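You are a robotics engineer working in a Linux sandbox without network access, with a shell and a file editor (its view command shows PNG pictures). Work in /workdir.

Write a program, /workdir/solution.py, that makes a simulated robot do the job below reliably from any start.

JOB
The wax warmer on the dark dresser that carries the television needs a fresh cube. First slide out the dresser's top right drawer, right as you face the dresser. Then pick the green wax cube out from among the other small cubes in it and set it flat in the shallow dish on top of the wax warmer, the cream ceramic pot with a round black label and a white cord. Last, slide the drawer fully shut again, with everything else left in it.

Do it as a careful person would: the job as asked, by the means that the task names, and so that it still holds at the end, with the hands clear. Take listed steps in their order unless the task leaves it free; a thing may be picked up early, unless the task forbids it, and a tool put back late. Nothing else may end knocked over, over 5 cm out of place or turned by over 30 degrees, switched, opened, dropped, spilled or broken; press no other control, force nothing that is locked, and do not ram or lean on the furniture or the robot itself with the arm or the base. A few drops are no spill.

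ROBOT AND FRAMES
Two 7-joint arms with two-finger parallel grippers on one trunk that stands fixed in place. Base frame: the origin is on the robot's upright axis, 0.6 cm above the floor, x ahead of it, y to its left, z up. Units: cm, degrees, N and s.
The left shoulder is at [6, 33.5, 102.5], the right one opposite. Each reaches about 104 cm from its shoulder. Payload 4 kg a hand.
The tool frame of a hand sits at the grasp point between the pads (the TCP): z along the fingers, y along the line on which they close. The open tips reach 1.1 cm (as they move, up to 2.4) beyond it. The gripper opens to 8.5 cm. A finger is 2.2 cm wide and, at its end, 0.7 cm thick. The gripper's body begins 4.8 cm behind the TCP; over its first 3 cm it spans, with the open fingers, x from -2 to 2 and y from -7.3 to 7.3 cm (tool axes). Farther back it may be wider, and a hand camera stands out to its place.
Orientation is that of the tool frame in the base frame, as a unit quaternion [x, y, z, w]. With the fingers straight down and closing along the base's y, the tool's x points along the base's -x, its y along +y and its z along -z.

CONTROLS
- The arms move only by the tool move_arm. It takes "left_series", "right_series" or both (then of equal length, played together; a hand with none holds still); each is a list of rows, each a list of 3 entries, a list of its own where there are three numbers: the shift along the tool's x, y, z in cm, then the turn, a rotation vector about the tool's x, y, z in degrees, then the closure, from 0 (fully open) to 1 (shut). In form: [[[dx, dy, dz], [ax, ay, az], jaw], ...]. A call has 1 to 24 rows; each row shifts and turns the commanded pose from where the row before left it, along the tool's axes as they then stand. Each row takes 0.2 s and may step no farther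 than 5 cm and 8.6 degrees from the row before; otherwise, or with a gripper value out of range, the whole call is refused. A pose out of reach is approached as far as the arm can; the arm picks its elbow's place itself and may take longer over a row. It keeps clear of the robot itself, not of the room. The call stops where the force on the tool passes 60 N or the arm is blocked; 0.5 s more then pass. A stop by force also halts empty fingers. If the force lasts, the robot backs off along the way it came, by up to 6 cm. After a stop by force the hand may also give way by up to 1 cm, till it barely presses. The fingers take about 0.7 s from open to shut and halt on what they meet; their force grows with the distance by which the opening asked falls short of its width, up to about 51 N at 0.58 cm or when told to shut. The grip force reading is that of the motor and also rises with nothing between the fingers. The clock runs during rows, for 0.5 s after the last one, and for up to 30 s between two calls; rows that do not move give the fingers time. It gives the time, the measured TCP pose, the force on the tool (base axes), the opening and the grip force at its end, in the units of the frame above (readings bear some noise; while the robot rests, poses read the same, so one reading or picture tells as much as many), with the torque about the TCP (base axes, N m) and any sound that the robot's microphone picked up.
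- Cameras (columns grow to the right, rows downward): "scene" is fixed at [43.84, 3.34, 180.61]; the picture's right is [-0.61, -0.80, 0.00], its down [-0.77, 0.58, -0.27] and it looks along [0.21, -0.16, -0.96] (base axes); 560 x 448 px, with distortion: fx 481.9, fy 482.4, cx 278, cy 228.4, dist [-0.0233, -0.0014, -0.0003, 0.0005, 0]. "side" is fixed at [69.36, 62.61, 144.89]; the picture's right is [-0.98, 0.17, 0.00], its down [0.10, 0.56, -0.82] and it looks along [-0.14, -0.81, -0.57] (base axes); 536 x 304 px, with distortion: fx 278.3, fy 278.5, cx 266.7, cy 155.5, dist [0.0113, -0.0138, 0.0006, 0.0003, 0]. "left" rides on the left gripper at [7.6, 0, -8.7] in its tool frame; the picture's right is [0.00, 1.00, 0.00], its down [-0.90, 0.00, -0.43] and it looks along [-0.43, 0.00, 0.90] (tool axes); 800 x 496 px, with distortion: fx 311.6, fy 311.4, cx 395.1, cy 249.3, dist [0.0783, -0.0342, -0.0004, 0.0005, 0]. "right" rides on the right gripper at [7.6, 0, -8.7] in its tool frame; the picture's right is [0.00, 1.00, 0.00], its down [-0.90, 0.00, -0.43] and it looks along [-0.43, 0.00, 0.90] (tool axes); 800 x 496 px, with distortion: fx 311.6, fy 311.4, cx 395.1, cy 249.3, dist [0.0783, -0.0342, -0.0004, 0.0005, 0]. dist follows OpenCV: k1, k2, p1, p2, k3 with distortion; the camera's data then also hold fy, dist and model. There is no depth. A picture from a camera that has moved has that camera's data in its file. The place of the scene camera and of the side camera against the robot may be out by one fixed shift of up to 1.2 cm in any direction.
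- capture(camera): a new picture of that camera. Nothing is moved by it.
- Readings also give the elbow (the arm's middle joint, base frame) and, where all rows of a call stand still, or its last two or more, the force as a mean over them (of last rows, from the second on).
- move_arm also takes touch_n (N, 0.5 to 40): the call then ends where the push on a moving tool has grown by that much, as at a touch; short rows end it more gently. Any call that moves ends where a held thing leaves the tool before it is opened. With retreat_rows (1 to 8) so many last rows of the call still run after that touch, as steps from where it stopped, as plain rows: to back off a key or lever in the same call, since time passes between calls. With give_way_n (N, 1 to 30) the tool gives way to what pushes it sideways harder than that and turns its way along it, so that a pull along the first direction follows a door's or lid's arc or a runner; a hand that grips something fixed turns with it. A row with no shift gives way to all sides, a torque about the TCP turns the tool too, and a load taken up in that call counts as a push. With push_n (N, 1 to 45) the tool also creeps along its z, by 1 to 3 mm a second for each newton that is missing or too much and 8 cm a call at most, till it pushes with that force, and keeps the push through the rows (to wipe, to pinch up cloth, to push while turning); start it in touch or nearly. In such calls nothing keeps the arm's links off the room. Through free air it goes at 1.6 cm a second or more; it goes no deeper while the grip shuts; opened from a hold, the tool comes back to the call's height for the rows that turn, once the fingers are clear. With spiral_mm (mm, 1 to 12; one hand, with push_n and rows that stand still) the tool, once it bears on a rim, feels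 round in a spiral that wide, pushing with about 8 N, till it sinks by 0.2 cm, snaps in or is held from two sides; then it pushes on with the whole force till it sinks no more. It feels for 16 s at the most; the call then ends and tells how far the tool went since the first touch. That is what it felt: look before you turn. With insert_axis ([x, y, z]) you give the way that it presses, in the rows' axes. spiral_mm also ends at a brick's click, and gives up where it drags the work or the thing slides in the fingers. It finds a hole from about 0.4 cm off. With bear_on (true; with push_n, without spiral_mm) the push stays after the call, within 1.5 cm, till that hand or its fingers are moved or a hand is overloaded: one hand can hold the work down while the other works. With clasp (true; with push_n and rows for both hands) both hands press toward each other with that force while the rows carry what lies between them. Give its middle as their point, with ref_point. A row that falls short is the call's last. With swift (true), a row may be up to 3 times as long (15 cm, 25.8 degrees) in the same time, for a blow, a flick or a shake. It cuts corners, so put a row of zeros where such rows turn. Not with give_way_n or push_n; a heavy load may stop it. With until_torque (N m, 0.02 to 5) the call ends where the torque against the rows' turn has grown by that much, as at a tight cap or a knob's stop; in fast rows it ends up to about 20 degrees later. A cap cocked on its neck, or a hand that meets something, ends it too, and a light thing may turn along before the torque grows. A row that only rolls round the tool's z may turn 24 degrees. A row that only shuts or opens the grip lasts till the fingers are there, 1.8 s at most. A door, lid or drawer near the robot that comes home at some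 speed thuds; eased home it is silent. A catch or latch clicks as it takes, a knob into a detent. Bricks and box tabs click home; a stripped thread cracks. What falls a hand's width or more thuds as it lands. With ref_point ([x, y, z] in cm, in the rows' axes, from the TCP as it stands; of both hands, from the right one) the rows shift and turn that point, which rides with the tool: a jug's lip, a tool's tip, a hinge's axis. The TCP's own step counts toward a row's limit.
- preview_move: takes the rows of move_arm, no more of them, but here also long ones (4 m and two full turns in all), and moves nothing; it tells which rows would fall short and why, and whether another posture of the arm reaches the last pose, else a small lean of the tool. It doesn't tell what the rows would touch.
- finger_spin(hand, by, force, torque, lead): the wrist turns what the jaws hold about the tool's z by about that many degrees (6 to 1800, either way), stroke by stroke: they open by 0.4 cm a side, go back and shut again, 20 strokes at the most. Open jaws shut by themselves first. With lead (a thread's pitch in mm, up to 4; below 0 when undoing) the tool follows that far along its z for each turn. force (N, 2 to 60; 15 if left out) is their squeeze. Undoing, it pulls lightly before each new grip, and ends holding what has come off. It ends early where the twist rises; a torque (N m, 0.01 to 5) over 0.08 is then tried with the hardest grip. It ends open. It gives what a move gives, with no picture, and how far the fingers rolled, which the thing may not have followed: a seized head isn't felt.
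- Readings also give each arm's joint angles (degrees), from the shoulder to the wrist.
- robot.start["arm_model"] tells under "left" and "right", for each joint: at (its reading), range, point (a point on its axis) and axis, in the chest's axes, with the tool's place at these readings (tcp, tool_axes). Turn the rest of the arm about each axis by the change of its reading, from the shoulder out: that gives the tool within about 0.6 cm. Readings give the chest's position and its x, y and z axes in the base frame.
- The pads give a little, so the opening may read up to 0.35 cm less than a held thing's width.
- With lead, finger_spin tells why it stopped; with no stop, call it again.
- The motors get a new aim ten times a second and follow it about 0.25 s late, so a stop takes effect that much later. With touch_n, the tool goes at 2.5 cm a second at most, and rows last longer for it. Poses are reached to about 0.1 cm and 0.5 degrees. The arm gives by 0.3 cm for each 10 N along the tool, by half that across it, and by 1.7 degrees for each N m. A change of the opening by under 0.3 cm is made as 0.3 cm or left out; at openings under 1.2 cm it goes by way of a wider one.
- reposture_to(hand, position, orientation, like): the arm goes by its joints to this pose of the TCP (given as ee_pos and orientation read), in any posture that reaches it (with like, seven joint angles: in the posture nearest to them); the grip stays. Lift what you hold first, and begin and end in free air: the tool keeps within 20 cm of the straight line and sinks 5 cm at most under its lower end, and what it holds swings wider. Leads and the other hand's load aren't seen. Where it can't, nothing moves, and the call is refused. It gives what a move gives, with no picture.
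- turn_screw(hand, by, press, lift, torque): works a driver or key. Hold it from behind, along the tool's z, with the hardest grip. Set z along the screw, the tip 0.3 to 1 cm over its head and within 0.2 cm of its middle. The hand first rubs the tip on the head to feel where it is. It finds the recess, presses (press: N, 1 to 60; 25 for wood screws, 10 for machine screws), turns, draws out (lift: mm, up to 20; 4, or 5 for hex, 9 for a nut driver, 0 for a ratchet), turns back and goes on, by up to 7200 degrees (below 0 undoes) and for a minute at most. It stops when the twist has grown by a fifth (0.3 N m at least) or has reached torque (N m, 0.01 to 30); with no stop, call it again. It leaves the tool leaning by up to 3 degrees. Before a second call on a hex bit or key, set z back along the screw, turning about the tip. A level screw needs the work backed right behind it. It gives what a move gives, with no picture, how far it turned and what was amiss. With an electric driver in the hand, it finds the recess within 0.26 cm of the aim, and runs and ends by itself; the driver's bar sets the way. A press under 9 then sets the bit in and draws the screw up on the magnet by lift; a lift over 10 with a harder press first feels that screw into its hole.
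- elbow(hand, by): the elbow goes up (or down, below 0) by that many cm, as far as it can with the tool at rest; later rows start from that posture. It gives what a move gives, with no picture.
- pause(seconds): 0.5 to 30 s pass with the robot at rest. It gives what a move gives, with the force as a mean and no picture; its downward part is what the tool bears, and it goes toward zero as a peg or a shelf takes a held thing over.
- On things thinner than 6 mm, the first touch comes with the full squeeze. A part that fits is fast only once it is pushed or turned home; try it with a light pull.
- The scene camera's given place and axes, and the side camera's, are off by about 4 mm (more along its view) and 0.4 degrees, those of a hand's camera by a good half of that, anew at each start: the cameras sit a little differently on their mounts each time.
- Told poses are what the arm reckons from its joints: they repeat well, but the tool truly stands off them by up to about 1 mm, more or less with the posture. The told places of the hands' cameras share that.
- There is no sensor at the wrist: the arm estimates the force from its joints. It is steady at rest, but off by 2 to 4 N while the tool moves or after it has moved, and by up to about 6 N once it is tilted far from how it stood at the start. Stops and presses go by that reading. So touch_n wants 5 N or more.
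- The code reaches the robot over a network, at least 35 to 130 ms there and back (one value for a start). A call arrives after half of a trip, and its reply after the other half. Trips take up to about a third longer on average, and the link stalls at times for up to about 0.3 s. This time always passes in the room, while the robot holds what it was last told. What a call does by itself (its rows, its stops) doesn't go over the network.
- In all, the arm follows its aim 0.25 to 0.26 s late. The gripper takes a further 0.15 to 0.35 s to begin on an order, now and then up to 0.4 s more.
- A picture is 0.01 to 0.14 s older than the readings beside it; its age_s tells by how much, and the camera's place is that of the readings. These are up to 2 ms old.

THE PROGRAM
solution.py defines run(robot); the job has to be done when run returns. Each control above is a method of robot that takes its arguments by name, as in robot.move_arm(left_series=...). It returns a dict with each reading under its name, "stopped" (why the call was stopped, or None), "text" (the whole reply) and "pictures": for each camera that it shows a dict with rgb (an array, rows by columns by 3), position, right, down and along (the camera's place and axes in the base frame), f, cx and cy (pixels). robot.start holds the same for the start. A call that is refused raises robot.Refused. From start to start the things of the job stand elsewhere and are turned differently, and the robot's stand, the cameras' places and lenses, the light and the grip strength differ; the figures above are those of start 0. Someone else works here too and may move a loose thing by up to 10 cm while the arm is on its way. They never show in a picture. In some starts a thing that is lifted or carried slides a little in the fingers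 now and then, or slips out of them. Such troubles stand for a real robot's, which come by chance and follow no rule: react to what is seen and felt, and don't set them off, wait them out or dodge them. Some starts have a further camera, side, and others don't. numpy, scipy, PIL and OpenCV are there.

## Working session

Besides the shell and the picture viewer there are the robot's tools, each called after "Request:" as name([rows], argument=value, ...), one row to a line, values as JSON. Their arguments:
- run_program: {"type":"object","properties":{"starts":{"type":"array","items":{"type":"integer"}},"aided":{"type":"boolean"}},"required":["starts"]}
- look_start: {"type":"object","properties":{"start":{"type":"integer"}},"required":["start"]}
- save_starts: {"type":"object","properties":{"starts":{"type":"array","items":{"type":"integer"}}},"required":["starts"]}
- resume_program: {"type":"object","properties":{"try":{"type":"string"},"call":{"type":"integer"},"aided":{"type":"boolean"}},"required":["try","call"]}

Start 0 reads:
time_s: 0.0
left_ee_pos: [42.58, 17.51, 115.08]
left_orientation: [-0.001, 1.0, 0.0, 0.0]
left_force: [0.0, 0.0, 0.0]
left_moment: [0.0, 0.0, 0.0]
left_grip_width: 8.52
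left_finger_force: 0.0
left_joint angles: [5.2, 12.9, -23.6, 73.7, 5.2, 94.4, 152.0]
left_elbow: [15.2, 32.79, 143.5]
right_ee_pos: [39.38, -23.57, 115.85]
right_orientation: [0.0, 1.0, 0.001, -0.001]
right_force: [0.0, 0.0, 0.0]
right_moment: [0.0, 0.0, 0.0]
right_grip_width: 8.52
right_finger_force: 0.0
right_joint angles: [-41.2, 15.3, -75.3, 79.6, 14.8, 96.3, 148.1]
right_elbow: [13.3, -40.71, 143.21]
chest position: [0.01, -0.01, 102.48]
chest axes: [[1.0, 0.0002, 0.0], [-0.0002, 1.0, 0.0], [0.0, 0.0, 1.0]]
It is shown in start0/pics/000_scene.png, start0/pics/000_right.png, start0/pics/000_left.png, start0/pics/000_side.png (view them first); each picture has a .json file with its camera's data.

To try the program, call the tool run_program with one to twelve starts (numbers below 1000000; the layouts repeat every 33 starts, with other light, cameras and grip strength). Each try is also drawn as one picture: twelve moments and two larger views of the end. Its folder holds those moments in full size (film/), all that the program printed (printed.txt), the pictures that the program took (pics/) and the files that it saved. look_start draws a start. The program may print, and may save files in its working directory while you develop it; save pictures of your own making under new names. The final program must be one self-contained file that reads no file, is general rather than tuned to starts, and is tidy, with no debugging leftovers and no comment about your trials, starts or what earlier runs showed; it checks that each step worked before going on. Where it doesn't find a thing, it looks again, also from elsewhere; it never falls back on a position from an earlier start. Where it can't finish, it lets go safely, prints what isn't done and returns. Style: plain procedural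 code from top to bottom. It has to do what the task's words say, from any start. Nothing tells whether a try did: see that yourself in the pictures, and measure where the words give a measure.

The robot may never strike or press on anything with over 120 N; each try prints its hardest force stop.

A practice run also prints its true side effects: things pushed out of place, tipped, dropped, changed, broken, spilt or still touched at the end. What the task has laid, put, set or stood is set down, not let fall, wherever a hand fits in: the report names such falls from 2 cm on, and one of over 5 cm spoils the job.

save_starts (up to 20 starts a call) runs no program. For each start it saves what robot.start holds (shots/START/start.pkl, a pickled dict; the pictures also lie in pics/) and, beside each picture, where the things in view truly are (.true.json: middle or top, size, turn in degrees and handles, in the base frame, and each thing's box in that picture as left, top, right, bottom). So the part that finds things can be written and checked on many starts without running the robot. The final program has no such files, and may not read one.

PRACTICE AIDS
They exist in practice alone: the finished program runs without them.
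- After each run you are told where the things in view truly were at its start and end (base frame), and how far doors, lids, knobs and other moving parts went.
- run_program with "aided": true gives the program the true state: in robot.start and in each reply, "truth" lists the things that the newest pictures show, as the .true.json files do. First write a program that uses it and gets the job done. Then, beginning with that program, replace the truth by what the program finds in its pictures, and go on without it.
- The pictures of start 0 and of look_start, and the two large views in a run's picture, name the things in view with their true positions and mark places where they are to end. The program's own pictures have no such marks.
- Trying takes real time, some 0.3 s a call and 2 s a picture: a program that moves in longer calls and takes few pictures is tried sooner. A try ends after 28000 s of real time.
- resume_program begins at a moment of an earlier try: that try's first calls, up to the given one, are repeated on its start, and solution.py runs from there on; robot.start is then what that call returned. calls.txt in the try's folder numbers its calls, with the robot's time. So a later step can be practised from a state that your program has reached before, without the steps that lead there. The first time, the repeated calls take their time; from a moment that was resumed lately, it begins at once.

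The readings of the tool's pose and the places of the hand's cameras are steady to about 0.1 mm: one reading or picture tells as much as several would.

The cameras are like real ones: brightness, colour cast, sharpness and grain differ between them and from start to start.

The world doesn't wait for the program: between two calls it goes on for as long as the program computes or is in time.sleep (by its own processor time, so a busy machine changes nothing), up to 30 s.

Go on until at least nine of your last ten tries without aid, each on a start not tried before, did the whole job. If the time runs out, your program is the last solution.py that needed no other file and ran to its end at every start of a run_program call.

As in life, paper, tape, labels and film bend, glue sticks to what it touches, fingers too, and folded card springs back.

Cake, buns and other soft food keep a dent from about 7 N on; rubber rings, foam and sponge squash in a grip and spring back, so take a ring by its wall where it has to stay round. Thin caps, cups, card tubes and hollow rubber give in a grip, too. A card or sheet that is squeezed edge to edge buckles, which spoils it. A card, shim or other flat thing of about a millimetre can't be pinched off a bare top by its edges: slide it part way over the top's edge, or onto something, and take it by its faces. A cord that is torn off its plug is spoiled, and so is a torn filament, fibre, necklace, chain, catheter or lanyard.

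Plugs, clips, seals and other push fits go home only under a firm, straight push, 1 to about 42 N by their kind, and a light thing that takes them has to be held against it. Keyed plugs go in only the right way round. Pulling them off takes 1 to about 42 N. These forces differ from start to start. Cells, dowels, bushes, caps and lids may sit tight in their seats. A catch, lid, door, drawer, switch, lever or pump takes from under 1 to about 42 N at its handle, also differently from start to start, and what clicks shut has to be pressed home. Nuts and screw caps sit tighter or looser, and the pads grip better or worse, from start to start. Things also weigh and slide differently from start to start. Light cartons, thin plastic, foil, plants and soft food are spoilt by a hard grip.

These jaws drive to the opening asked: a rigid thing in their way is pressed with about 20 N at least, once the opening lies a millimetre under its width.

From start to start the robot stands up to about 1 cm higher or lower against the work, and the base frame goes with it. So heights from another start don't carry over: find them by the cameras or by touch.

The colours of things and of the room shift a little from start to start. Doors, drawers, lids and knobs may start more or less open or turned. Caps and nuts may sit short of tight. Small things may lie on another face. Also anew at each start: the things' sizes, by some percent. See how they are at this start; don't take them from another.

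```bash
cd /workdir; ls -laR . | head -50; cat start0/pics/*.json; nproc; free -g; python3 -c "import cv2, scipy, numpy; print(cv2.__version__, scipy.__version__, numpy.__version__)"
```

```text
.:
total 16
drwxr-xr-x  4 agent agent 4096 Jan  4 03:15 .
drwxr-xr-x 22 root  root  4096 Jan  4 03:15 ..
drwxr-xr-x  2 agent agent 4096 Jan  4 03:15 pics
drwxr-xr-x  3 agent agent 4096 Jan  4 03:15 start0

./pics:
total 8
drwxr-xr-x 2 agent agent 4096 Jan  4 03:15 .
drwxr-xr-x 4 agent agent 4096 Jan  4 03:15 ..

./start0:
total 12
drwxr-xr-x 3 agent agent 4096 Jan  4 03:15 .
drwxr-xr-x 4 agent agent 4096 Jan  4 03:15 ..
drwxr-xr-x 2 agent agent 4096 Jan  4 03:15 pics

./start0/pics:
total 2068
drwxr-xr-x 2 agent agent   4096 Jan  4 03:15 .
drwxr-xr-x 3 agent agent   4096 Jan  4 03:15 ..
-rw-r--r-- 1 agent agent    273 Jan  1  1970 000_left.json
-rw-r--r-- 1 agent agent 694028 Jan  1  1970 000_left.png
-rw-r--r-- 1 agent agent    275 Jan  1  1970 000_right.json
-rw-r--r-- 1 agent agent 640411 Jan  1  1970 000_right.png
-rw-r--r-- 1 agent agent    275 Jan  1  1970 000_scene.json
-rw-r--r-- 1 agent agent 448739 Jan  1  1970 000_scene.png
-rw-r--r-- 1 agent agent    273 Jan  1  1970 000_side.json
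-rw-r--r-- 1 agent agent 299749 Jan  1  1970 000_side.png
{"position": [34.99, 17.44, 123.89], "right": [-0.002, 1.0, -0.0011], "down": [0.9024, 0.0023, 0.4311], "along": [0.4311, -0.0001, -0.9024], "f": 311.6, "cx": 395.1, "cy": 249.3, "fy": 311.4, "dist": [0.0783, -0.0342, -0.0004, 0.0005, 0], "model": "radial", "age_s": 0.071}{"position": [31.88, -23.51, 124.58], "right": [0.0004, 1.0, -0.0002], "down": [0.9033, -0.0002, 0.4289], "along": [0.4289, -0.0004, -0.9033], "f": 311.6, "cx": 395.1, "cy": 249.3, "fy": 311.4, "dist": [0.0783, -0.0342, -0.0004, 0.0005, 0], "model": "radial", "age_s": 0.081}{"position": [43.84, 3.34, 180.61], "right": [-0.6061, -0.7954, 0.0], "down": [-0.7668, 0.5843, -0.2658], "along": [0.2114, -0.1611, -0.964], "f": 481.9, "cx": 278.0, "cy": 228.4, "fy": 482.4, "dist": [-0.0233, -0.0014, -0.0003, 0.0005, 0], "model": "radial", "age_s": 0.064}{"position": [69.36, 62.61, 144.89], "right": [-0.9846, 0.1746, 0.0], "down": [0.1002, 0.5649, -0.8191], "along": [-0.143, -0.8065, -0.5737], "f": 278.3, "cx": 266.7, "cy": 155.5, "fy": 278.5, "dist": [0.0113, -0.0138, 0.0006, 0.0003, 0], "model": "radial", "age_s": 0.082}2
               total        used        free      shared  buff/cache   available
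Mem:               3           0           3           0           0           3
Swap:              0           0           0
4.12.0 1.16.1 2.3.5
```

View /workdir/start0/pics/000_scene.png

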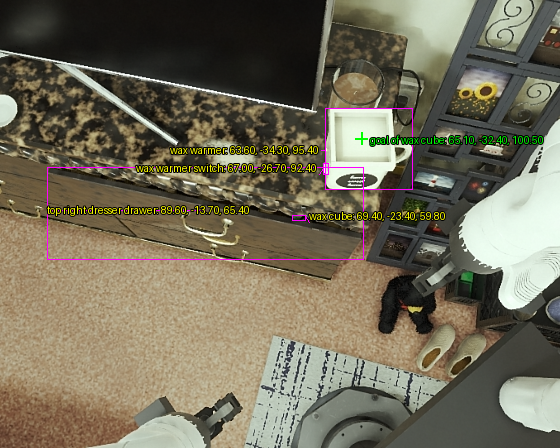

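View /workdir/start0/pics/000_right.png

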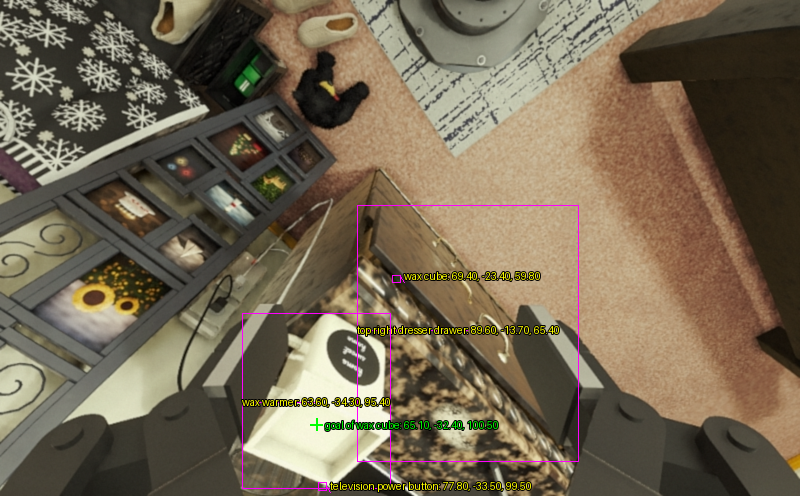

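View /workdir/start0/pics/000_left.png

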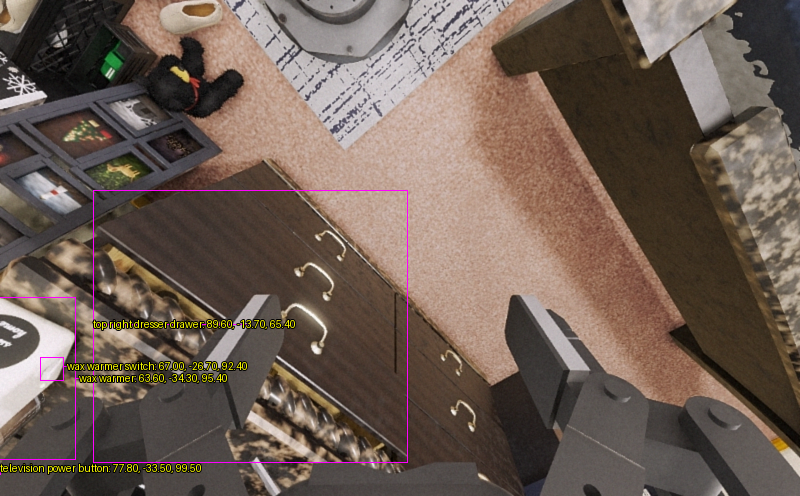

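View /workdir/start0/pics/000_side.png

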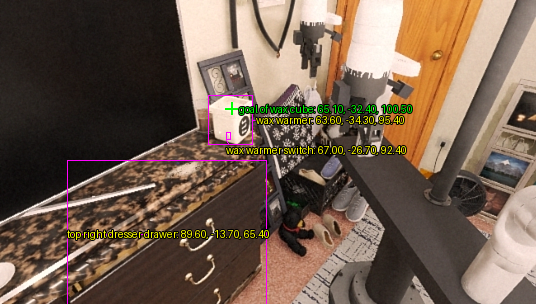

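Request:
save_starts(starts=[0,1,2,3,4,5,6,7,8,9,10,11,12,13,14,15,16,17,18,19])

```text
shots/0: start.pkl, pics/000_scene.true.json, pics/000_right.true.json, pics/000_left.true.json, pics/000_side.true.json
shots/1: start.pkl, pics/000_scene.true.json, pics/000_right.true.json, pics/000_left.true.json
shots/2: start.pkl, pics/000_scene.true.json, pics/000_right.true.json, pics/000_left.true.json, pics/000_side.true.json
shots/3: start.pkl, pics/000_scene.true.json, pics/000_right.true.json, pics/000_left.true.json, pics/000_side.true.json
shots/4: start.pkl, pics/000_scene.true.json, pics/000_right.true.json, pics/000_left.true.json, pics/000_side.true.json
shots/5: start.pkl, pics/000_scene.true.json, pics/000_right.true.json, pics/000_left.true.json, pics/000_side.true.json
shots/6: start.pkl, pics/000_scene.true.json, pics/000_right.true.json, pics/000_left.true.json, pics/000_side.true.json
shots/7: start.pkl, pics/000_scene.true.json, pics/000_right.true.json, pics/000_left.true.json, pics/000_side.true.json
shots/8: start.pkl, pics/000_scene.true.json, pics/000_right.true.json, pics/000_left.true.json, pics/000_side.true.json
shots/9: start.pkl, pics/000_scene.true.json, pics/000_right.true.json, pics/000_left.true.json, pics/000_side.true.json
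shots/10: start.pkl, pics/000_scene.true.json, pics/000_right.true.json, pics/000_left.true.json, pics/000_side.true.json
shots/11: start.pkl, pics/000_scene.true.json, pics/000_right.true.json, pics/000_left.true.json, pics/000_side.true.json
shots/12: start.pkl, pics/000_scene.true.json, pics/000_right.true.json, pics/000_left.true.json, pics/000_side.true.json
shots/13: start.pkl, pics/000_scene.true.json, pics/000_right.true.json, pics/000_left.true.json, pics/000_side.true.json
shots/14: start.pkl, pics/000_scene.true.json, pics/000_right.true.json, pics/000_left.true.json, pics/000_side.true.json
shots/15: start.pkl, pics/000_scene.true.json, pics/000_right.true.json, pics/000_left.true.json, pics/000_side.true.json
shots/16: start.pkl, pics/000_scene.true.json, pics/000_right.true.json, pics/000_left.true.json
shots/17: start.pkl, pics/000_scene.true.json, pics/000_right.true.json, pics/000_left.true.json, pics/000_side.true.json
shots/18: start.pkl, pics/000_scene.true.json, pics/000_right.true.json, pics/000_left.true.json, pics/000_side.true.json
shots/19: start.pkl, pics/000_scene.true.json, pics/000_right.true.json, pics/000_left.true.json, pics/000_side.true.json
```

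```bash
cd /workdir; ls shots shots/0 shots/0/pics; for f in shots/0/pics/*.true.json; do echo $f; cat $f; echo; done; python3 -c "
import pickle
s=pickle.load(open('shots/0/start.pkl','rb'))
for k,v in s.items():
    if k=='pictures':
        for c,p in v.items(): print(c,{a:(b if a!='rgb' else b.shape) for a,b in p.items()})
    else: print(k,v)
"
```

```text
shots:
0
1
10
11
12
13
14
15
16
17
18
19
2
3
4
5
6
7
8
9

shots/0:
pics
start.pkl

shots/0/pics:
000_left.json
000_left.png
000_left.true.json
000_right.json
000_right.png
000_right.true.json
000_scene.json
000_scene.png
000_scene.true.json
000_side.json
000_side.png
000_side.true.json
shots/0/pics/000_left.true.json
{"time_s": 0.0, "things": [{"name": "top right dresser drawer", "centre": [89.6, -13.7, 65.4], "handles": [[78.8, -1.1, 66.0]], "moves": "slides", "axis": [-0.65, 0.76, 0.0], "now": 3.83, "shut_open": [0.0, 28.9], "box": [93, 190, 407, 462]}, {"name": "wax cube", "centre": [69.4, -23.4, 59.8], "size": [2.6, 2.6, 1.8], "yaw": -100.0, "tilt": 0, "foot_top_z": [58.9, 60.7]}, {"name": "wax warmer dish", "top": [65.1, -32.4, 100.5], "size": [9.6, 9.6], "yaw": -128.0}, {"name": "wax warmer", "centre": [63.6, -34.3, 95.4], "size": [16.3, 11.4, 13.9], "yaw": -128.0, "tilt": 0, "foot_top_z": [88.4, 102.3], "box": [-26, 297, 75, 459]}, {"name": "wax warmer switch", "centre": [67.0, -26.7, 92.4], "handles": [[67.3, -26.2, 93.0]], "moves": "turns", "axis": [0.79, -0.61, 0.0], "pivot": [66.8, -26.9, 92.4], "now": -12.0, "shut_open": [-12.0, 12.0], "box": [40, 357, 63, 380]}, {"name": "television power button", "centre": [77.8, -33.5, 99.5], "handles": [[77.6, -33.6, 99.5]], "moves": "slides", "axis": [0.76, 0.65, 0.0], "now": -0.0, "shut_open": [0.0, 0.2], "box": [-12, 465, -1, 476]}]}
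shots/0/pics/000_right.true.json
{"time_s": 0.0, "things": [{"name": "top right dresser drawer", "centre": [89.6, -13.7, 65.4], "handles": [[78.8, -1.1, 66.0]], "moves": "slides", "axis": [-0.65, 0.76, 0.0], "now": 3.83, "shut_open": [0.0, 28.9], "box": [357, 205, 578, 461]}, {"name": "wax cube", "centre": [69.4, -23.4, 59.8], "size": [2.6, 2.6, 1.8], "yaw": -100.0, "tilt": 0, "foot_top_z": [58.9, 60.7], "box": [392, 275, 400, 282]}, {"name": "wax warmer dish", "top": [65.1, -32.4, 100.5], "size": [9.6, 9.6], "yaw": -128.0}, {"name": "wax warmer", "centre": [63.6, -34.3, 95.4], "size": [16.3, 11.4, 13.9], "yaw": -128.0, "tilt": 0, "foot_top_z": [88.4, 102.3], "box": [242, 313, 390, 488]}, {"name": "wax warmer switch", "centre": [67.0, -26.7, 92.4], "handles": [[67.3, -26.2, 93.0]], "moves": "turns", "axis": [0.79, -0.61, 0.0], "pivot": [66.8, -26.9, 92.4], "now": -12.0, "shut_open": [-12.0, 12.0]}, {"name": "television power button", "centre": [77.8, -33.5, 99.5], "handles": [[77.6, -33.6, 99.5]], "moves": "slides", "axis": [0.76, 0.65, 0.0], "now": -0.0, "shut_open": [0.0, 0.2], "box": [318, 482, 326, 490]}]}
shots/0/pics/000_scene.true.json
{"time_s": 0.0, "things": [{"name": "top right dresser drawer", "centre": [89.6, -13.7, 65.4], "handles": [[78.8, -1.1, 66.0]], "moves": "slides", "axis": [-0.65, 0.76, 0.0], "now": 3.83, "shut_open": [0.0, 28.9], "box": [47, 167, 363, 259]}, {"name": "wax cube", "centre": [69.4, -23.4, 59.8], "size": [2.6, 2.6, 1.8], "yaw": -100.0, "tilt": 0, "foot_top_z": [58.9, 60.7], "box": [292, 215, 305, 220]}, {"name": "wax warmer dish", "top": [65.1, -32.4, 100.5], "size": [9.6, 9.6], "yaw": -128.0}, {"name": "wax warmer", "centre": [63.6, -34.3, 95.4], "size": [16.3, 11.4, 13.9], "yaw": -128.0, "tilt": 0, "foot_top_z": [88.4, 102.3], "box":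 [325, 108, 412, 189]}, {"name": "wax warmer switch", "centre": [67.0, -26.7, 92.4], "handles": [[67.3, -26.2, 93.0]], "moves": "turns", "axis": [0.79, -0.61, 0.0], "pivot": [66.8, -26.9, 92.4], "now": -12.0, "shut_open": [-12.0, 12.0], "box": [323, 163, 328, 174]}, {"name": "television power button", "centre": [77.8, -33.5, 99.5], "handles": [[77.6, -33.6, 99.5]], "moves": "slides", "axis": [0.76, 0.65, 0.0], "now": -0.0, "shut_open": [0.0, 0.2]}]}
shots/0/pics/000_side.true.json
{"time_s": 0.0, "things": [{"name": "top right dresser drawer", "centre": [89.6, -13.7, 65.4], "handles": [[78.8, -1.1, 66.0]], "moves": "slides", "axis": [-0.65, 0.76, 0.0], "now": 3.83, "shut_open": [0.0, 28.9], "box": [67, 160, 266, 314]}, {"name": "wax cube", "centre": [69.4, -23.4, 59.8], "size": [2.6, 2.6, 1.8], "yaw": -100.0, "tilt": 0, "foot_top_z": [58.9, 60.7]}, {"name": "wax warmer dish", "top": [65.1, -32.4, 100.5], "size": [9.6, 9.6], "yaw": -128.0}, {"name": "wax warmer", "centre": [63.6, -34.3, 95.4], "size": [16.3, 11.4, 13.9], "yaw": -128.0, "tilt": 0, "foot_top_z": [88.4, 102.3], "box": [208, 95, 252, 144]}, {"name": "wax warmer switch", "centre": [67.0, -26.7, 92.4], "handles": [[67.3, -26.2, 93.0]], "moves": "turns", "axis": [0.79, -0.61, 0.0], "pivot": [66.8, -26.9, 92.4], "now": -12.0, "shut_open": [-12.0, 12.0], "box": [226, 132, 230, 139]}, {"name": "television power button", "centre": [77.8, -33.5, 99.5], "handles": [[77.6, -33.6, 99.5]], "moves": "slides", "axis": [0.76, 0.65, 0.0], "now": -0.0, "shut_open": [0.0, 0.2]}]}
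stopped None
text time_s: 0.0
left_ee_pos: [42.58, 17.51, 115.08]
left_orientation: [-0.001, 1.0, 0.0, 0.0]
left_force: [0.0, 0.0, 0.0]
left_moment: [0.0, 0.0, 0.0]
left_grip_width: 8.52
left_finger_force: 0.0
left_joint angles: [5.2, 12.9, -23.6, 73.7, 5.2, 94.4, 152.0]
left_elbow: [15.2, 32.79, 143.5]
right_ee_pos: [39.38, -23.57, 115.85]
right_orientation: [0.0, 1.0, 0.001, -0.001]
right_force: [0.0, 0.0, 0.0]
right_moment: [0.0, 0.0, 0.0]
right_grip_width: 8.52
right_finger_force: 0.0
right_joint angles: [-41.2, 15.3, -75.3, 79.6, 14.8, 96.3, 148.1]
right_elbow: [13.3, -40.71, 143.21]
chest position: [0.01, -0.01, 102.48]
chest axes: [[1.0, 0.0002, 0.0], [-0.0002, 1.0, 0.0], [0.0, 0.0, 1.0]]
time_s 0.0
left_ee_pos [42.58, 17.51, 115.08]
left_orientation [-0.001, 1.0, 0.0, 0.0]
left_force [0.0, 0.0, 0.0]
left_moment [0.0, 0.0, 0.0]
left_grip_width 8.52
left_finger_force 0.0
left_joint angles [5.2, 12.9, -23.6, 73.7, 5.2, 94.4, 152.0]
left_elbow [15.2, 32.79, 143.5]
right_ee_pos [39.38, -23.57, 115.85]
right_orientation [0.0, 1.0, 0.001, -0.001]
right_force [0.0, 0.0, 0.0]
right_moment [0.0, 0.0, 0.0]
right_grip_width 8.52
right_finger_force 0.0
right_joint angles [-41.2, 15.3, -75.3, 79.6, 14.8, 96.3, 148.1]
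right_elbow [13.3, -40.71, 143.21]
chest position [0.01, -0.01, 102.48]
chest axes [[1.0, 0.0002, 0.0], [-0.0002, 1.0, 0.0], [0.0, 0.0, 1.0]]
scene {'position': array([ 43.84,   3.34, 180.61]), 'right': array([-0.6061, -0.7954,  0.    ]), 'down': array([-0.7668,  0.5843, -0.2658]), 'along': array([ 0.2114, -0.1611, -0.964 ]), 'f': 481.9, 'cx': 278.0, 'cy': 228.4, 'fy': 482.4, 'dist': array([-0.0233, -0.0014, -0.0003,  0.0005,  0.    ]), 'model': 'radial', 'age_s': 0.064, 'rgb': (448, 560, 3)}
right {'position': array([ 31.88, -23.51, 124.58]), 'right': array([ 4.e-04,  1.e+00, -2.e-04]), 'down': array([ 9.033e-01, -2.000e-04,  4.289e-01]), 'along': array([ 4.289e-01, -4.000e-04, -9.033e-01]), 'f': 311.6, 'cx': 395.1, 'cy': 249.3, 'fy': 311.4, 'dist': array([ 0.0783, -0.0342, -0.0004,  0.0005,  0.    ]), 'model': 'radial', 'age_s': 0.081, 'rgb': (496, 800, 3)}
left {'position': array([ 34.99,  17.44, 123.89]), 'right': array([-0.002 ,  1.    , -0.0011]), 'down': array([0.9024, 0.0023, 0.4311]), 'along': array([ 4.311e-01, -1.000e-04, -9.024e-01]), 'f': 311.6, 'cx': 395.1, 'cy': 249.3, 'fy': 311.4, 'dist': array([ 0.0783, -0.0342, -0.0004,  0.0005,  0.    ]), 'model': 'radial', 'age_s': 0.071, 'rgb': (496, 800, 3)}
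side {'position': array([ 69.36,  62.61, 144.89]), 'right': array([-0.9846,  0.1746,  0.    ]), 'down': array([ 0.1002,  0.5649, -0.8191]), 'along': array([-0.143 , -0.8065, -0.5737]), 'f': 278.3, 'cx': 266.7, 'cy': 155.5, 'fy': 278.5, 'dist': array([ 0.0113, -0.0138,  0.0006,  0.0003,  0.    ]), 'model': 'radial', 'age_s': 0.082, 'rgb': (304, 536, 3)}
arm_model {'left': {'at': [5.22, 12.94, -23.62, 73.66, 5.2, 94.43, 151.97], 'range': [[-175.0, 175.0], [-126.0, 126.0], [-175.0, 175.0], [2.0, 145.0], [-175.0, 175.0], [-117.0, 117.0], [-175.0, 175.0]], 'point': [[6.0, 33.0, -12.84], [6.05, 33.54, 0.0], [10.8, 33.74, 20.5], [15.19, 32.75, 41.06], [33.26, 22.47, 42.73], [42.58, 17.51, 43.55], [42.58, 17.51, 26.8]], 'axis': [[0.0, 0.0, -1.0], [0.091, 0.9959, 0.0], [0.2231, -0.0204, 0.9746], [0.4723, 0.8769, -0.0898], [0.8811, -0.4666, 0.0772], [0.468, 0.8837, 0.0007], [0.0003, 0.0006, -1.0]], 'slides': [False, False, False, False, False, False, False], 'tcp': [42.58, 17.51, 12.6], 'tool_axes': [[-1.0, -0.0023, -0.0003], [-0.0023, 1.0, 0.0006], [0.0003, 0.0006, -1.0]]}, 'right': {'at': [-41.18, 15.34, -75.26, 79.59, 14.78, 96.25, 148.07], 'range': [[-175.0, 175.0], [-126.0, 126.0], [-175.0, 175.0], [2.0, 145.0], [-175.0, 175.0], [-117.0, 117.0], [-175.0, 175.0]], 'point': [[6.0, -33.0, -12.84], [5.65, -33.4, 0.0], [9.42, -37.55, 20.29], [13.26, -40.7, 40.74], [30.51, -29.23, 43.15], [39.44, -23.65, 44.3], [39.4, -23.61, 27.55]], 'axis': [[0.0, 0.0, 1.0], [0.6584, 0.7527, 0.0], [-0.1991, 0.1742, -0.9644], [-0.5345, 0.8055, 0.2558], [-0.8439, -0.5256, -0.108], [-0.5289, 0.8487, 0.0023], [0.002, -0.0015, 1.0]], 'slides': [False, False, False, False, False, False, False], 'tcp': [39.37, -23.59, 13.35], 'tool_axes': [[-1.0, 0.0, 0.002], [0.0, 1.0, 0.0015], [-0.002, 0.0015, -1.0]]}}
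```

Request:
save_starts(starts=[20,21,22,23,24,25])

```text
shots/20: start.pkl, pics/000_scene.true.json, pics/000_right.true.json, pics/000_left.true.json, pics/000_side.true.json
shots/21: start.pkl, pics/000_scene.true.json, pics/000_right.true.json, pics/000_left.true.json, pics/000_side.true.json
shots/22: start.pkl, pics/000_scene.true.json, pics/000_right.true.json, pics/000_left.true.json, pics/000_side.true.json
shots/23: start.pkl, pics/000_scene.true.json, pics/000_right.true.json, pics/000_left.true.json, pics/000_side.true.json
shots/24: start.pkl, pics/000_scene.true.json, pics/000_right.true.json, pics/000_left.true.json, pics/000_side.true.json
shots/25: start.pkl, pics/000_scene.true.json, pics/000_right.true.json, pics/000_left.true.json, pics/000_side.true.json
```

```bash
cd /workdir; mkdir -p dev; cat > dev/summ.py <<'E'
import pickle, json, glob, numpy as np, os
for s in sorted(int(d) for d in os.listdir('shots')):
    T={}
    for f in glob.glob(f'shots/{s}/pics/*.true.json'):
        for t in json.load(open(f))['things']: T[t['name']]=t
    st=pickle.load(open(f'shots/{s}/start.pkl','rb'))
    d=T.get('top right dresser drawer'); c=T.get('wax cube'); w=T.get('wax warmer'); di=T.get('wax warmer dish')
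    ang=np.degrees(np.arctan2(d['axis'][1],d['axis'][0]))
    print(s,'H',d['handles'][0],'ax %.0f'%ang,'now',d['now'],d['shut_open'][1],'| cube',c and (c['centre'],c['size'],c['yaw'],c['tilt']),'| dish',di['top'],di['size'][0],di['yaw'], w['size'], list(T.keys())[6:], list(st['pictures']))
E
python3 dev/summ.py; python3 - <<'E'
import pickle, numpy as np
for s in range(20):
    st=pickle.load(open(f'/workdir/shots/{s}/start.pkl','rb'))
    p=st['pictures']['scene']
    print(s,st['left_ee_pos'],st['right_ee_pos'],st['left_orientation'],p['position'],p['along'],p['f'],p['rgb'].shape, st['pictures']['left']['rgb'].shape,st['pictures']['left']['f'])
E
```

```text
0 H [78.8, -1.1, 66.0] ax 131 now 3.83 28.9 | cube ([69.4, -23.4, 59.8], [2.6, 2.6, 1.8], -100.0, 0) | dish [65.1, -32.4, 100.5] 9.6 -128.0 [16.3, 11.4, 13.9] [] ['scene', 'right', 'left', 'side']
1 H [76.9, 16.2, 67.0] ax 136 now 5.37 28.9 | cube None | dish [67.5, -17.4, 101.6] 9.6 -122.0 [16.3, 11.4, 13.9] [] ['scene', 'right', 'left']
2 H [74.8, 4.2, 67.3] ax 131 now 2.82 28.9 | cube ([72.3, -24.9, 61.1], [2.6, 2.6, 1.7], -17.0, 0) | dish [60.8, -26.5, 101.8] 9.6 -127.0 [16.3, 11.4, 13.9] ['jar candle'] ['scene', 'right', 'left', 'side']
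3 H [75.9, -0.4, 67.3] ax 128 now 0.0 28.9 | cube None | dish [58.7, -28.3, 101.9] 9.6 -130.0 [16.3, 11.4, 13.9] [] ['scene', 'right', 'left', 'side']
4 H [74.6, 15.3, 66.7] ax 139 now 2.67 28.9 | cube ([70.7, -17.3, 60.6], [2.5, 2.5, 1.8], -51.0, 0) | dish [64.5, -16.8, 101.3] 9.6 -120.0 [16.3, 11.4, 13.9] [] ['scene', 'right', 'left', 'side']
5 H [83.5, 7.2, 66.8] ax 137 now 0.0 28.9 | cube None | dish [70.6, -22.8, 101.4] 9.6 -121.0 [16.3, 11.4, 13.9] [] ['scene', 'right', 'left', 'side']
6 H [74.6, 7.2, 66.6] ax 138 now 0.0 28.9 | cube None | dish [62.1, -23.0, 101.2] 9.6 -120.0 [16.3, 11.4, 13.9] [] ['scene', 'right', 'left', 'side']
7 H [74.6, 1.2, 65.6] ax 130 now 3.54 28.9 | cube None | dish [60.4, -29.7, 100.1] 9.6 -128.0 [16.3, 11.4, 13.9] [] ['scene', 'right', 'left', 'side']
8 H [79.1, 14.2, 65.6] ax 142 now 2.56 28.9 | cube None | dish [70.8, -18.4, 100.1] 9.6 -116.0 [16.3, 11.4, 13.9] [] ['scene', 'right', 'left', 'side']
9 H [76.8, 10.6, 66.9] ax 141 now 0.0 28.9 | cube None | dish [65.9, -20.2, 101.4] 9.6 -117.0 [16.3, 11.4, 13.9] [] ['scene', 'right', 'left', 'side']
10 H [61.3, 51.0, 66.0] ax 175 now 0.0 28.9 | cube None | dish [69.7, 19.4, 100.5] 9.6 -83.0 [16.3, 11.4, 13.9] [] ['scene', 'right', 'left', 'side']
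11 H [74.6, 6.2, 67.3] ax 135 now 4.01 28.9 | cube None | dish [63.2, -26.1, 101.9] 9.6 -124.0 [16.3, 11.4, 13.9] [] ['scene', 'right', 'left', 'side']
12 H [82.4, 9.7, 65.8] ax 139 now 0.0 28.9 | cube None | dish [71.1, -21.0, 100.3] 9.6 -118.0 [16.3, 11.4, 13.9] [] ['scene', 'right', 'left', 'side']
13 H [77.1, 1.9, 67.4] ax 132 now 0.0 28.9 | cube None | dish [61.6, -26.9, 101.9] 9.6 -126.0 [16.3, 11.4, 13.9] [] ['scene', 'right', 'left', 'side']
14 H [74.1, 12.2, 66.3] ax 136 now 3.81 28.9 | cube None | dish [63.3, -20.2, 100.9] 9.6 -122.0 [16.3, 11.4, 13.9] [] ['scene', 'right', 'left', 'side']
15 H [79.5, -4.3, 65.8] ax 131 now 0.0 28.9 | cube None | dish [63.8, -33.0, 100.3] 9.6 -126.0 [16.3, 11.4, 13.9] [] ['scene', 'right', 'left', 'side']
16 H [73.8, 12.1, 66.6] ax 137 now 5.58 28.9 | cube None | dish [65.1, -21.7, 101.1] 9.6 -121.0 [16.3, 11.4, 13.9] [] ['scene', 'right', 'left']
17 H [73.0, 8.0, 67.2] ax 133 now 3.56 28.9 | cube ([63.8, -17.4, 61.1], [2.6, 2.6, 1.8], -44.0, 0) | dish [60.6, -23.7, 101.8] 9.6 -125.0 [16.3, 11.4, 13.9] [] ['scene', 'right', 'left', 'side']
18 H [81.8, 5.2, 66.2] ax 132 now 0.0 28.9 | cube None | dish [66.5, -23.7, 100.8] 9.6 -126.0 [16.3, 11.4, 13.9] [] ['scene', 'right', 'left', 'side']
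19 H [77.2, 10.5, 67.4] ax 136 now 0.0 28.9 | cube None | dish [63.8, -19.3, 102.0] 9.6 -122.0 [16.3, 11.4, 13.9] [] ['scene', 'right', 'left', 'side']
20 H [77.6, 6.4, 66.9] ax 131 now 4.23 28.9 | cube ([81.1, -13.6, 60.9], [2.7, 2.7, 1.9], 143.0, 0) | dish [64.0, -25.1, 101.5] 9.6 -128.0 [16.3, 11.4, 13.9] [] ['scene', 'right', 'left', 'side']
21 H [73.8, 19.9, 67.3] ax 141 now 4.26 28.9 | cube ([68.5, -11.4, 61.2], [2.7, 2.7, 1.9], -72.0, 0) | dish [66.2, -13.6, 101.9] 9.6 -117.0 [16.3, 11.4, 13.9] [] ['scene', 'right', 'left', 'side']
22 H [78.0, 1.9, 66.3] ax 131 now 2.65 28.9 | cube ([71.0, -32.2, 60.1], [2.8, 2.8, 1.8], -59.0, 0) | dish [64.0, -28.8, 100.8] 9.6 -127.0 [16.3, 11.4, 13.9] [] ['scene', 'right', 'left', 'side']
23 H [81.6, -1.0, 66.5] ax 131 now 0.0 28.9 | cube None | dish [65.5, -29.5, 101.0] 9.6 -127.0 [16.3, 11.4, 13.9] [] ['scene', 'right', 'left', 'side']
24 H [78.4, 15.0, 67.5] ax 139 now 0.0 28.9 | cube None | dish [66.7, -15.5, 102.1] 9.6 -119.0 [16.3, 11.4, 13.9] [] ['scene', 'right', 'left', 'side']
25 H [75.5, 1.4, 65.8] ax 128 now 4.14 28.9 | cube ([76.2, -25.9, 59.6], [2.4, 2.4, 1.7], 29.0, 0) | dish [60.6, -29.6, 100.4] 9.6 -130.0 [16.3, 11.4, 13.9] [] ['scene', 'right', 'left', 'side']
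0 [42.58, 17.51, 115.08] [39.38, -23.57, 115.85] [-0.001, 1.0, 0.0, 0.0] [ 43.84   3.34 180.61] [ 0.2114 -0.1611 -0.964 ] 481.9 (448, 560, 3) (496, 800, 3) 311.6
1 [31.49, 20.56, 120.89] [37.06, -6.42, 113.55] [0.0, 1.0, 0.0, 0.0] [  3.26   0.73 149.68] [ 0.6829  0.0563 -0.7283] 261.0 (448, 560, 3) (496, 800, 3) 311.6
2 [44.38, 12.09, 113.71] [39.75, -23.13, 118.43] [-0.001, 1.0, 0.0, 0.0] [116.8   94.78 131.55] [-0.5273 -0.7915 -0.3091] 584.7 (448, 560, 3) (496, 800, 3) 311.6
3 [35.8, 11.61, 121.76] [39.39, -23.7, 117.55] [0.0, 1.0, 0.0, 0.001] [ 68.13  17.49 179.87] [-0.2375 -0.3008 -0.9236] 457.3 (448, 560, 3) (496, 800, 3) 311.6
4 [32.06, 19.55, 123.36] [36.84, -7.55, 113.16] [0.001, 1.0, -0.001, 0.001] [ 95.63  78.23 118.57] [-0.5375 -0.7886 -0.2986] 421.6 (448, 560, 3) (496, 800, 3) 311.6
5 [41.88, 18.95, 115.38] [41.93, -18.89, 115.82] [0.0, 1.0, 0.0, 0.0] [ 68.97   5.3  183.55] [-0.137  -0.1084 -0.9846] 537.0 (448, 560, 3) (496, 800, 3) 311.6
6 [40.06, 22.62, 117.24] [33.57, -16.98, 121.56] [0.0, 1.0, 0.0, 0.001] [ 66.49   6.34 184.04] [-0.2114 -0.1173 -0.9703] 517.2 (448, 560, 3) (496, 800, 3) 311.6
7 [34.39, 15.23, 118.52] [40.91, -21.03, 112.12] [-0.001, 1.0, -0.001, 0.0] [ 32.65  71.68 188.32] [ 0.1763 -0.6484 -0.7406] 562.6 (448, 560, 3) (496, 800, 3) 311.6
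8 [32.32, 19.21, 119.13] [44.43, -11.74, 112.1] [0.001, 1.0, 0.0, 0.0] [ 96.74  78.68 119.42] [-0.4952 -0.8098 -0.3147] 425.4 (448, 560, 3) (496, 800, 3) 311.6
9 [32.67, 18.61, 122.04] [42.93, -16.51, 113.32] [0.0, 1.0, 0.0, 0.0] [ 65.62  -1.92 183.53] [-0.1899 -0.0021 -0.9818] 538.1 (448, 560, 3) (496, 800, 3) 311.6
10 [40.6, 47.89, 112.41] [45.54, 6.36, 112.43] [0.0, 1.0, 0.0, 0.0] [ 55.83  30.53 183.7 ] [-0.0726 -0.0518 -0.996 ] 584.7 (448, 560, 3) (496, 800, 3) 311.6
11 [35.17, 13.35, 120.09] [32.97, -18.15, 121.36] [0.0, 1.0, 0.0, 0.0] [ 68.28  70.83 140.96] [-0.1696 -0.8339 -0.5252] 398.2 (448, 560, 3) (496, 800, 3) 311.6
12 [35.05, 13.43, 115.85] [34.32, -15.5, 118.22] [0.001, 1.0, 0.0, 0.0] [ 64.95  26.96 180.51] [-0.1264 -0.3275 -0.9363] 479.8 (448, 560, 3) (496, 800, 3) 311.6
13 [42.87, 16.55, 113.75] [35.52, -12.35, 119.79] [-0.001, 1.0, 0.0, 0.0] [ 66.99  15.75 181.57] [-0.205  -0.2757 -0.9391] 475.1 (448, 560, 3) (496, 800, 3) 311.6
14 [40.59, 21.55, 115.31] [44.26, -12.44, 112.71] [0.001, 1.0, -0.002, 0.0] [ 43.27  19.93 180.14] [ 0.1708 -0.2974 -0.9393] 484.4 (448, 560, 3) (496, 800, 3) 311.6
15 [36.27, 9.95, 116.65] [40.16, -22.42, 116.85] [0.0, 1.0, 0.0, 0.0] [ 62.64  26.05 177.18] [-0.1485 -0.4175 -0.8965] 455.4 (448, 560, 3) (496, 800, 3) 311.6
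16 [40.06, 22.54, 113.1] [35.74, -11.83, 115.97] [0.0, 1.0, 0.0, 0.0] [  2.1   -1.58 148.34] [ 0.5501 -0.1128 -0.8275] 253.4 (448, 560, 3) (496, 800, 3) 311.6
17 [35.65, 12.04, 120.96] [34.36, -15.26, 119.28] [0.0, 1.0, 0.0, 0.0] [ 46.09  17.65 181.5 ] [ 0.0649 -0.2661 -0.9618] 414.0 (448, 560, 3) (496, 800, 3) 311.6
18 [35.97, 10.9, 116.77] [35.48, -12.59, 115.17] [0.0, 1.0, 0.0, 0.0] [ 92.06   6.04 176.95] [-0.4079 -0.1221 -0.9048] 478.6 (448, 560, 3) (496, 800, 3) 311.6
19 [39.09, 24.29, 113.92] [34.96, -13.9, 121.76] [0.0, 1.0, 0.0, 0.0] [ 71.84  10.18 183.14] [-0.2457 -0.1294 -0.9607] 497.0 (448, 560, 3) (496, 800, 3) 311.6
```

```bash
cd /workdir; cat > dev/mont.py <<'E'
import sys, cv2, numpy as np
def mont(files, out, cols, w):
    ims=[]
    for f in files:
        im=cv2.imread(f)
        if im is None: continue
        h=int(im.shape[0]*w/im.shape[1]); im=cv2.resize(im,(w,h),interpolation=cv2.INTER_AREA)
        cv2.putText(im,f[-28:],(3,12),0,0.4,(0,255,255),1)
        ims.append(im)
    H=max(i.shape[0] for i in ims)
    ims=[cv2.copyMakeBorder(i,0,H-i.shape[0],0,0,0) for i in ims]
    while len(ims)%cols: ims.append(np.zeros_like(ims[0]))
    cv2.imwrite(out,np.vstack([np.hstack(ims[i:i+cols]) for i in range(0,len(ims),cols)]))
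if __name__=='__main__':
    mont(sys.argv[4:],sys.argv[1],int(sys.argv[2]),int(sys.argv[3]))
E
python3 dev/mont.py dev/m1.png 4 480 $(for i in 0 1 2 3 4 5 7 8 10 11 16 18; do echo shots/$i/pics/000_scene.png; done)
python3 dev/mont.py dev/m2.png 3 640 $(for i in 1 3 5 10 8 15; do echo shots/$i/pics/000_left.png shots/$i/pics/000_right.png; done)
```

```text
(no output)
```

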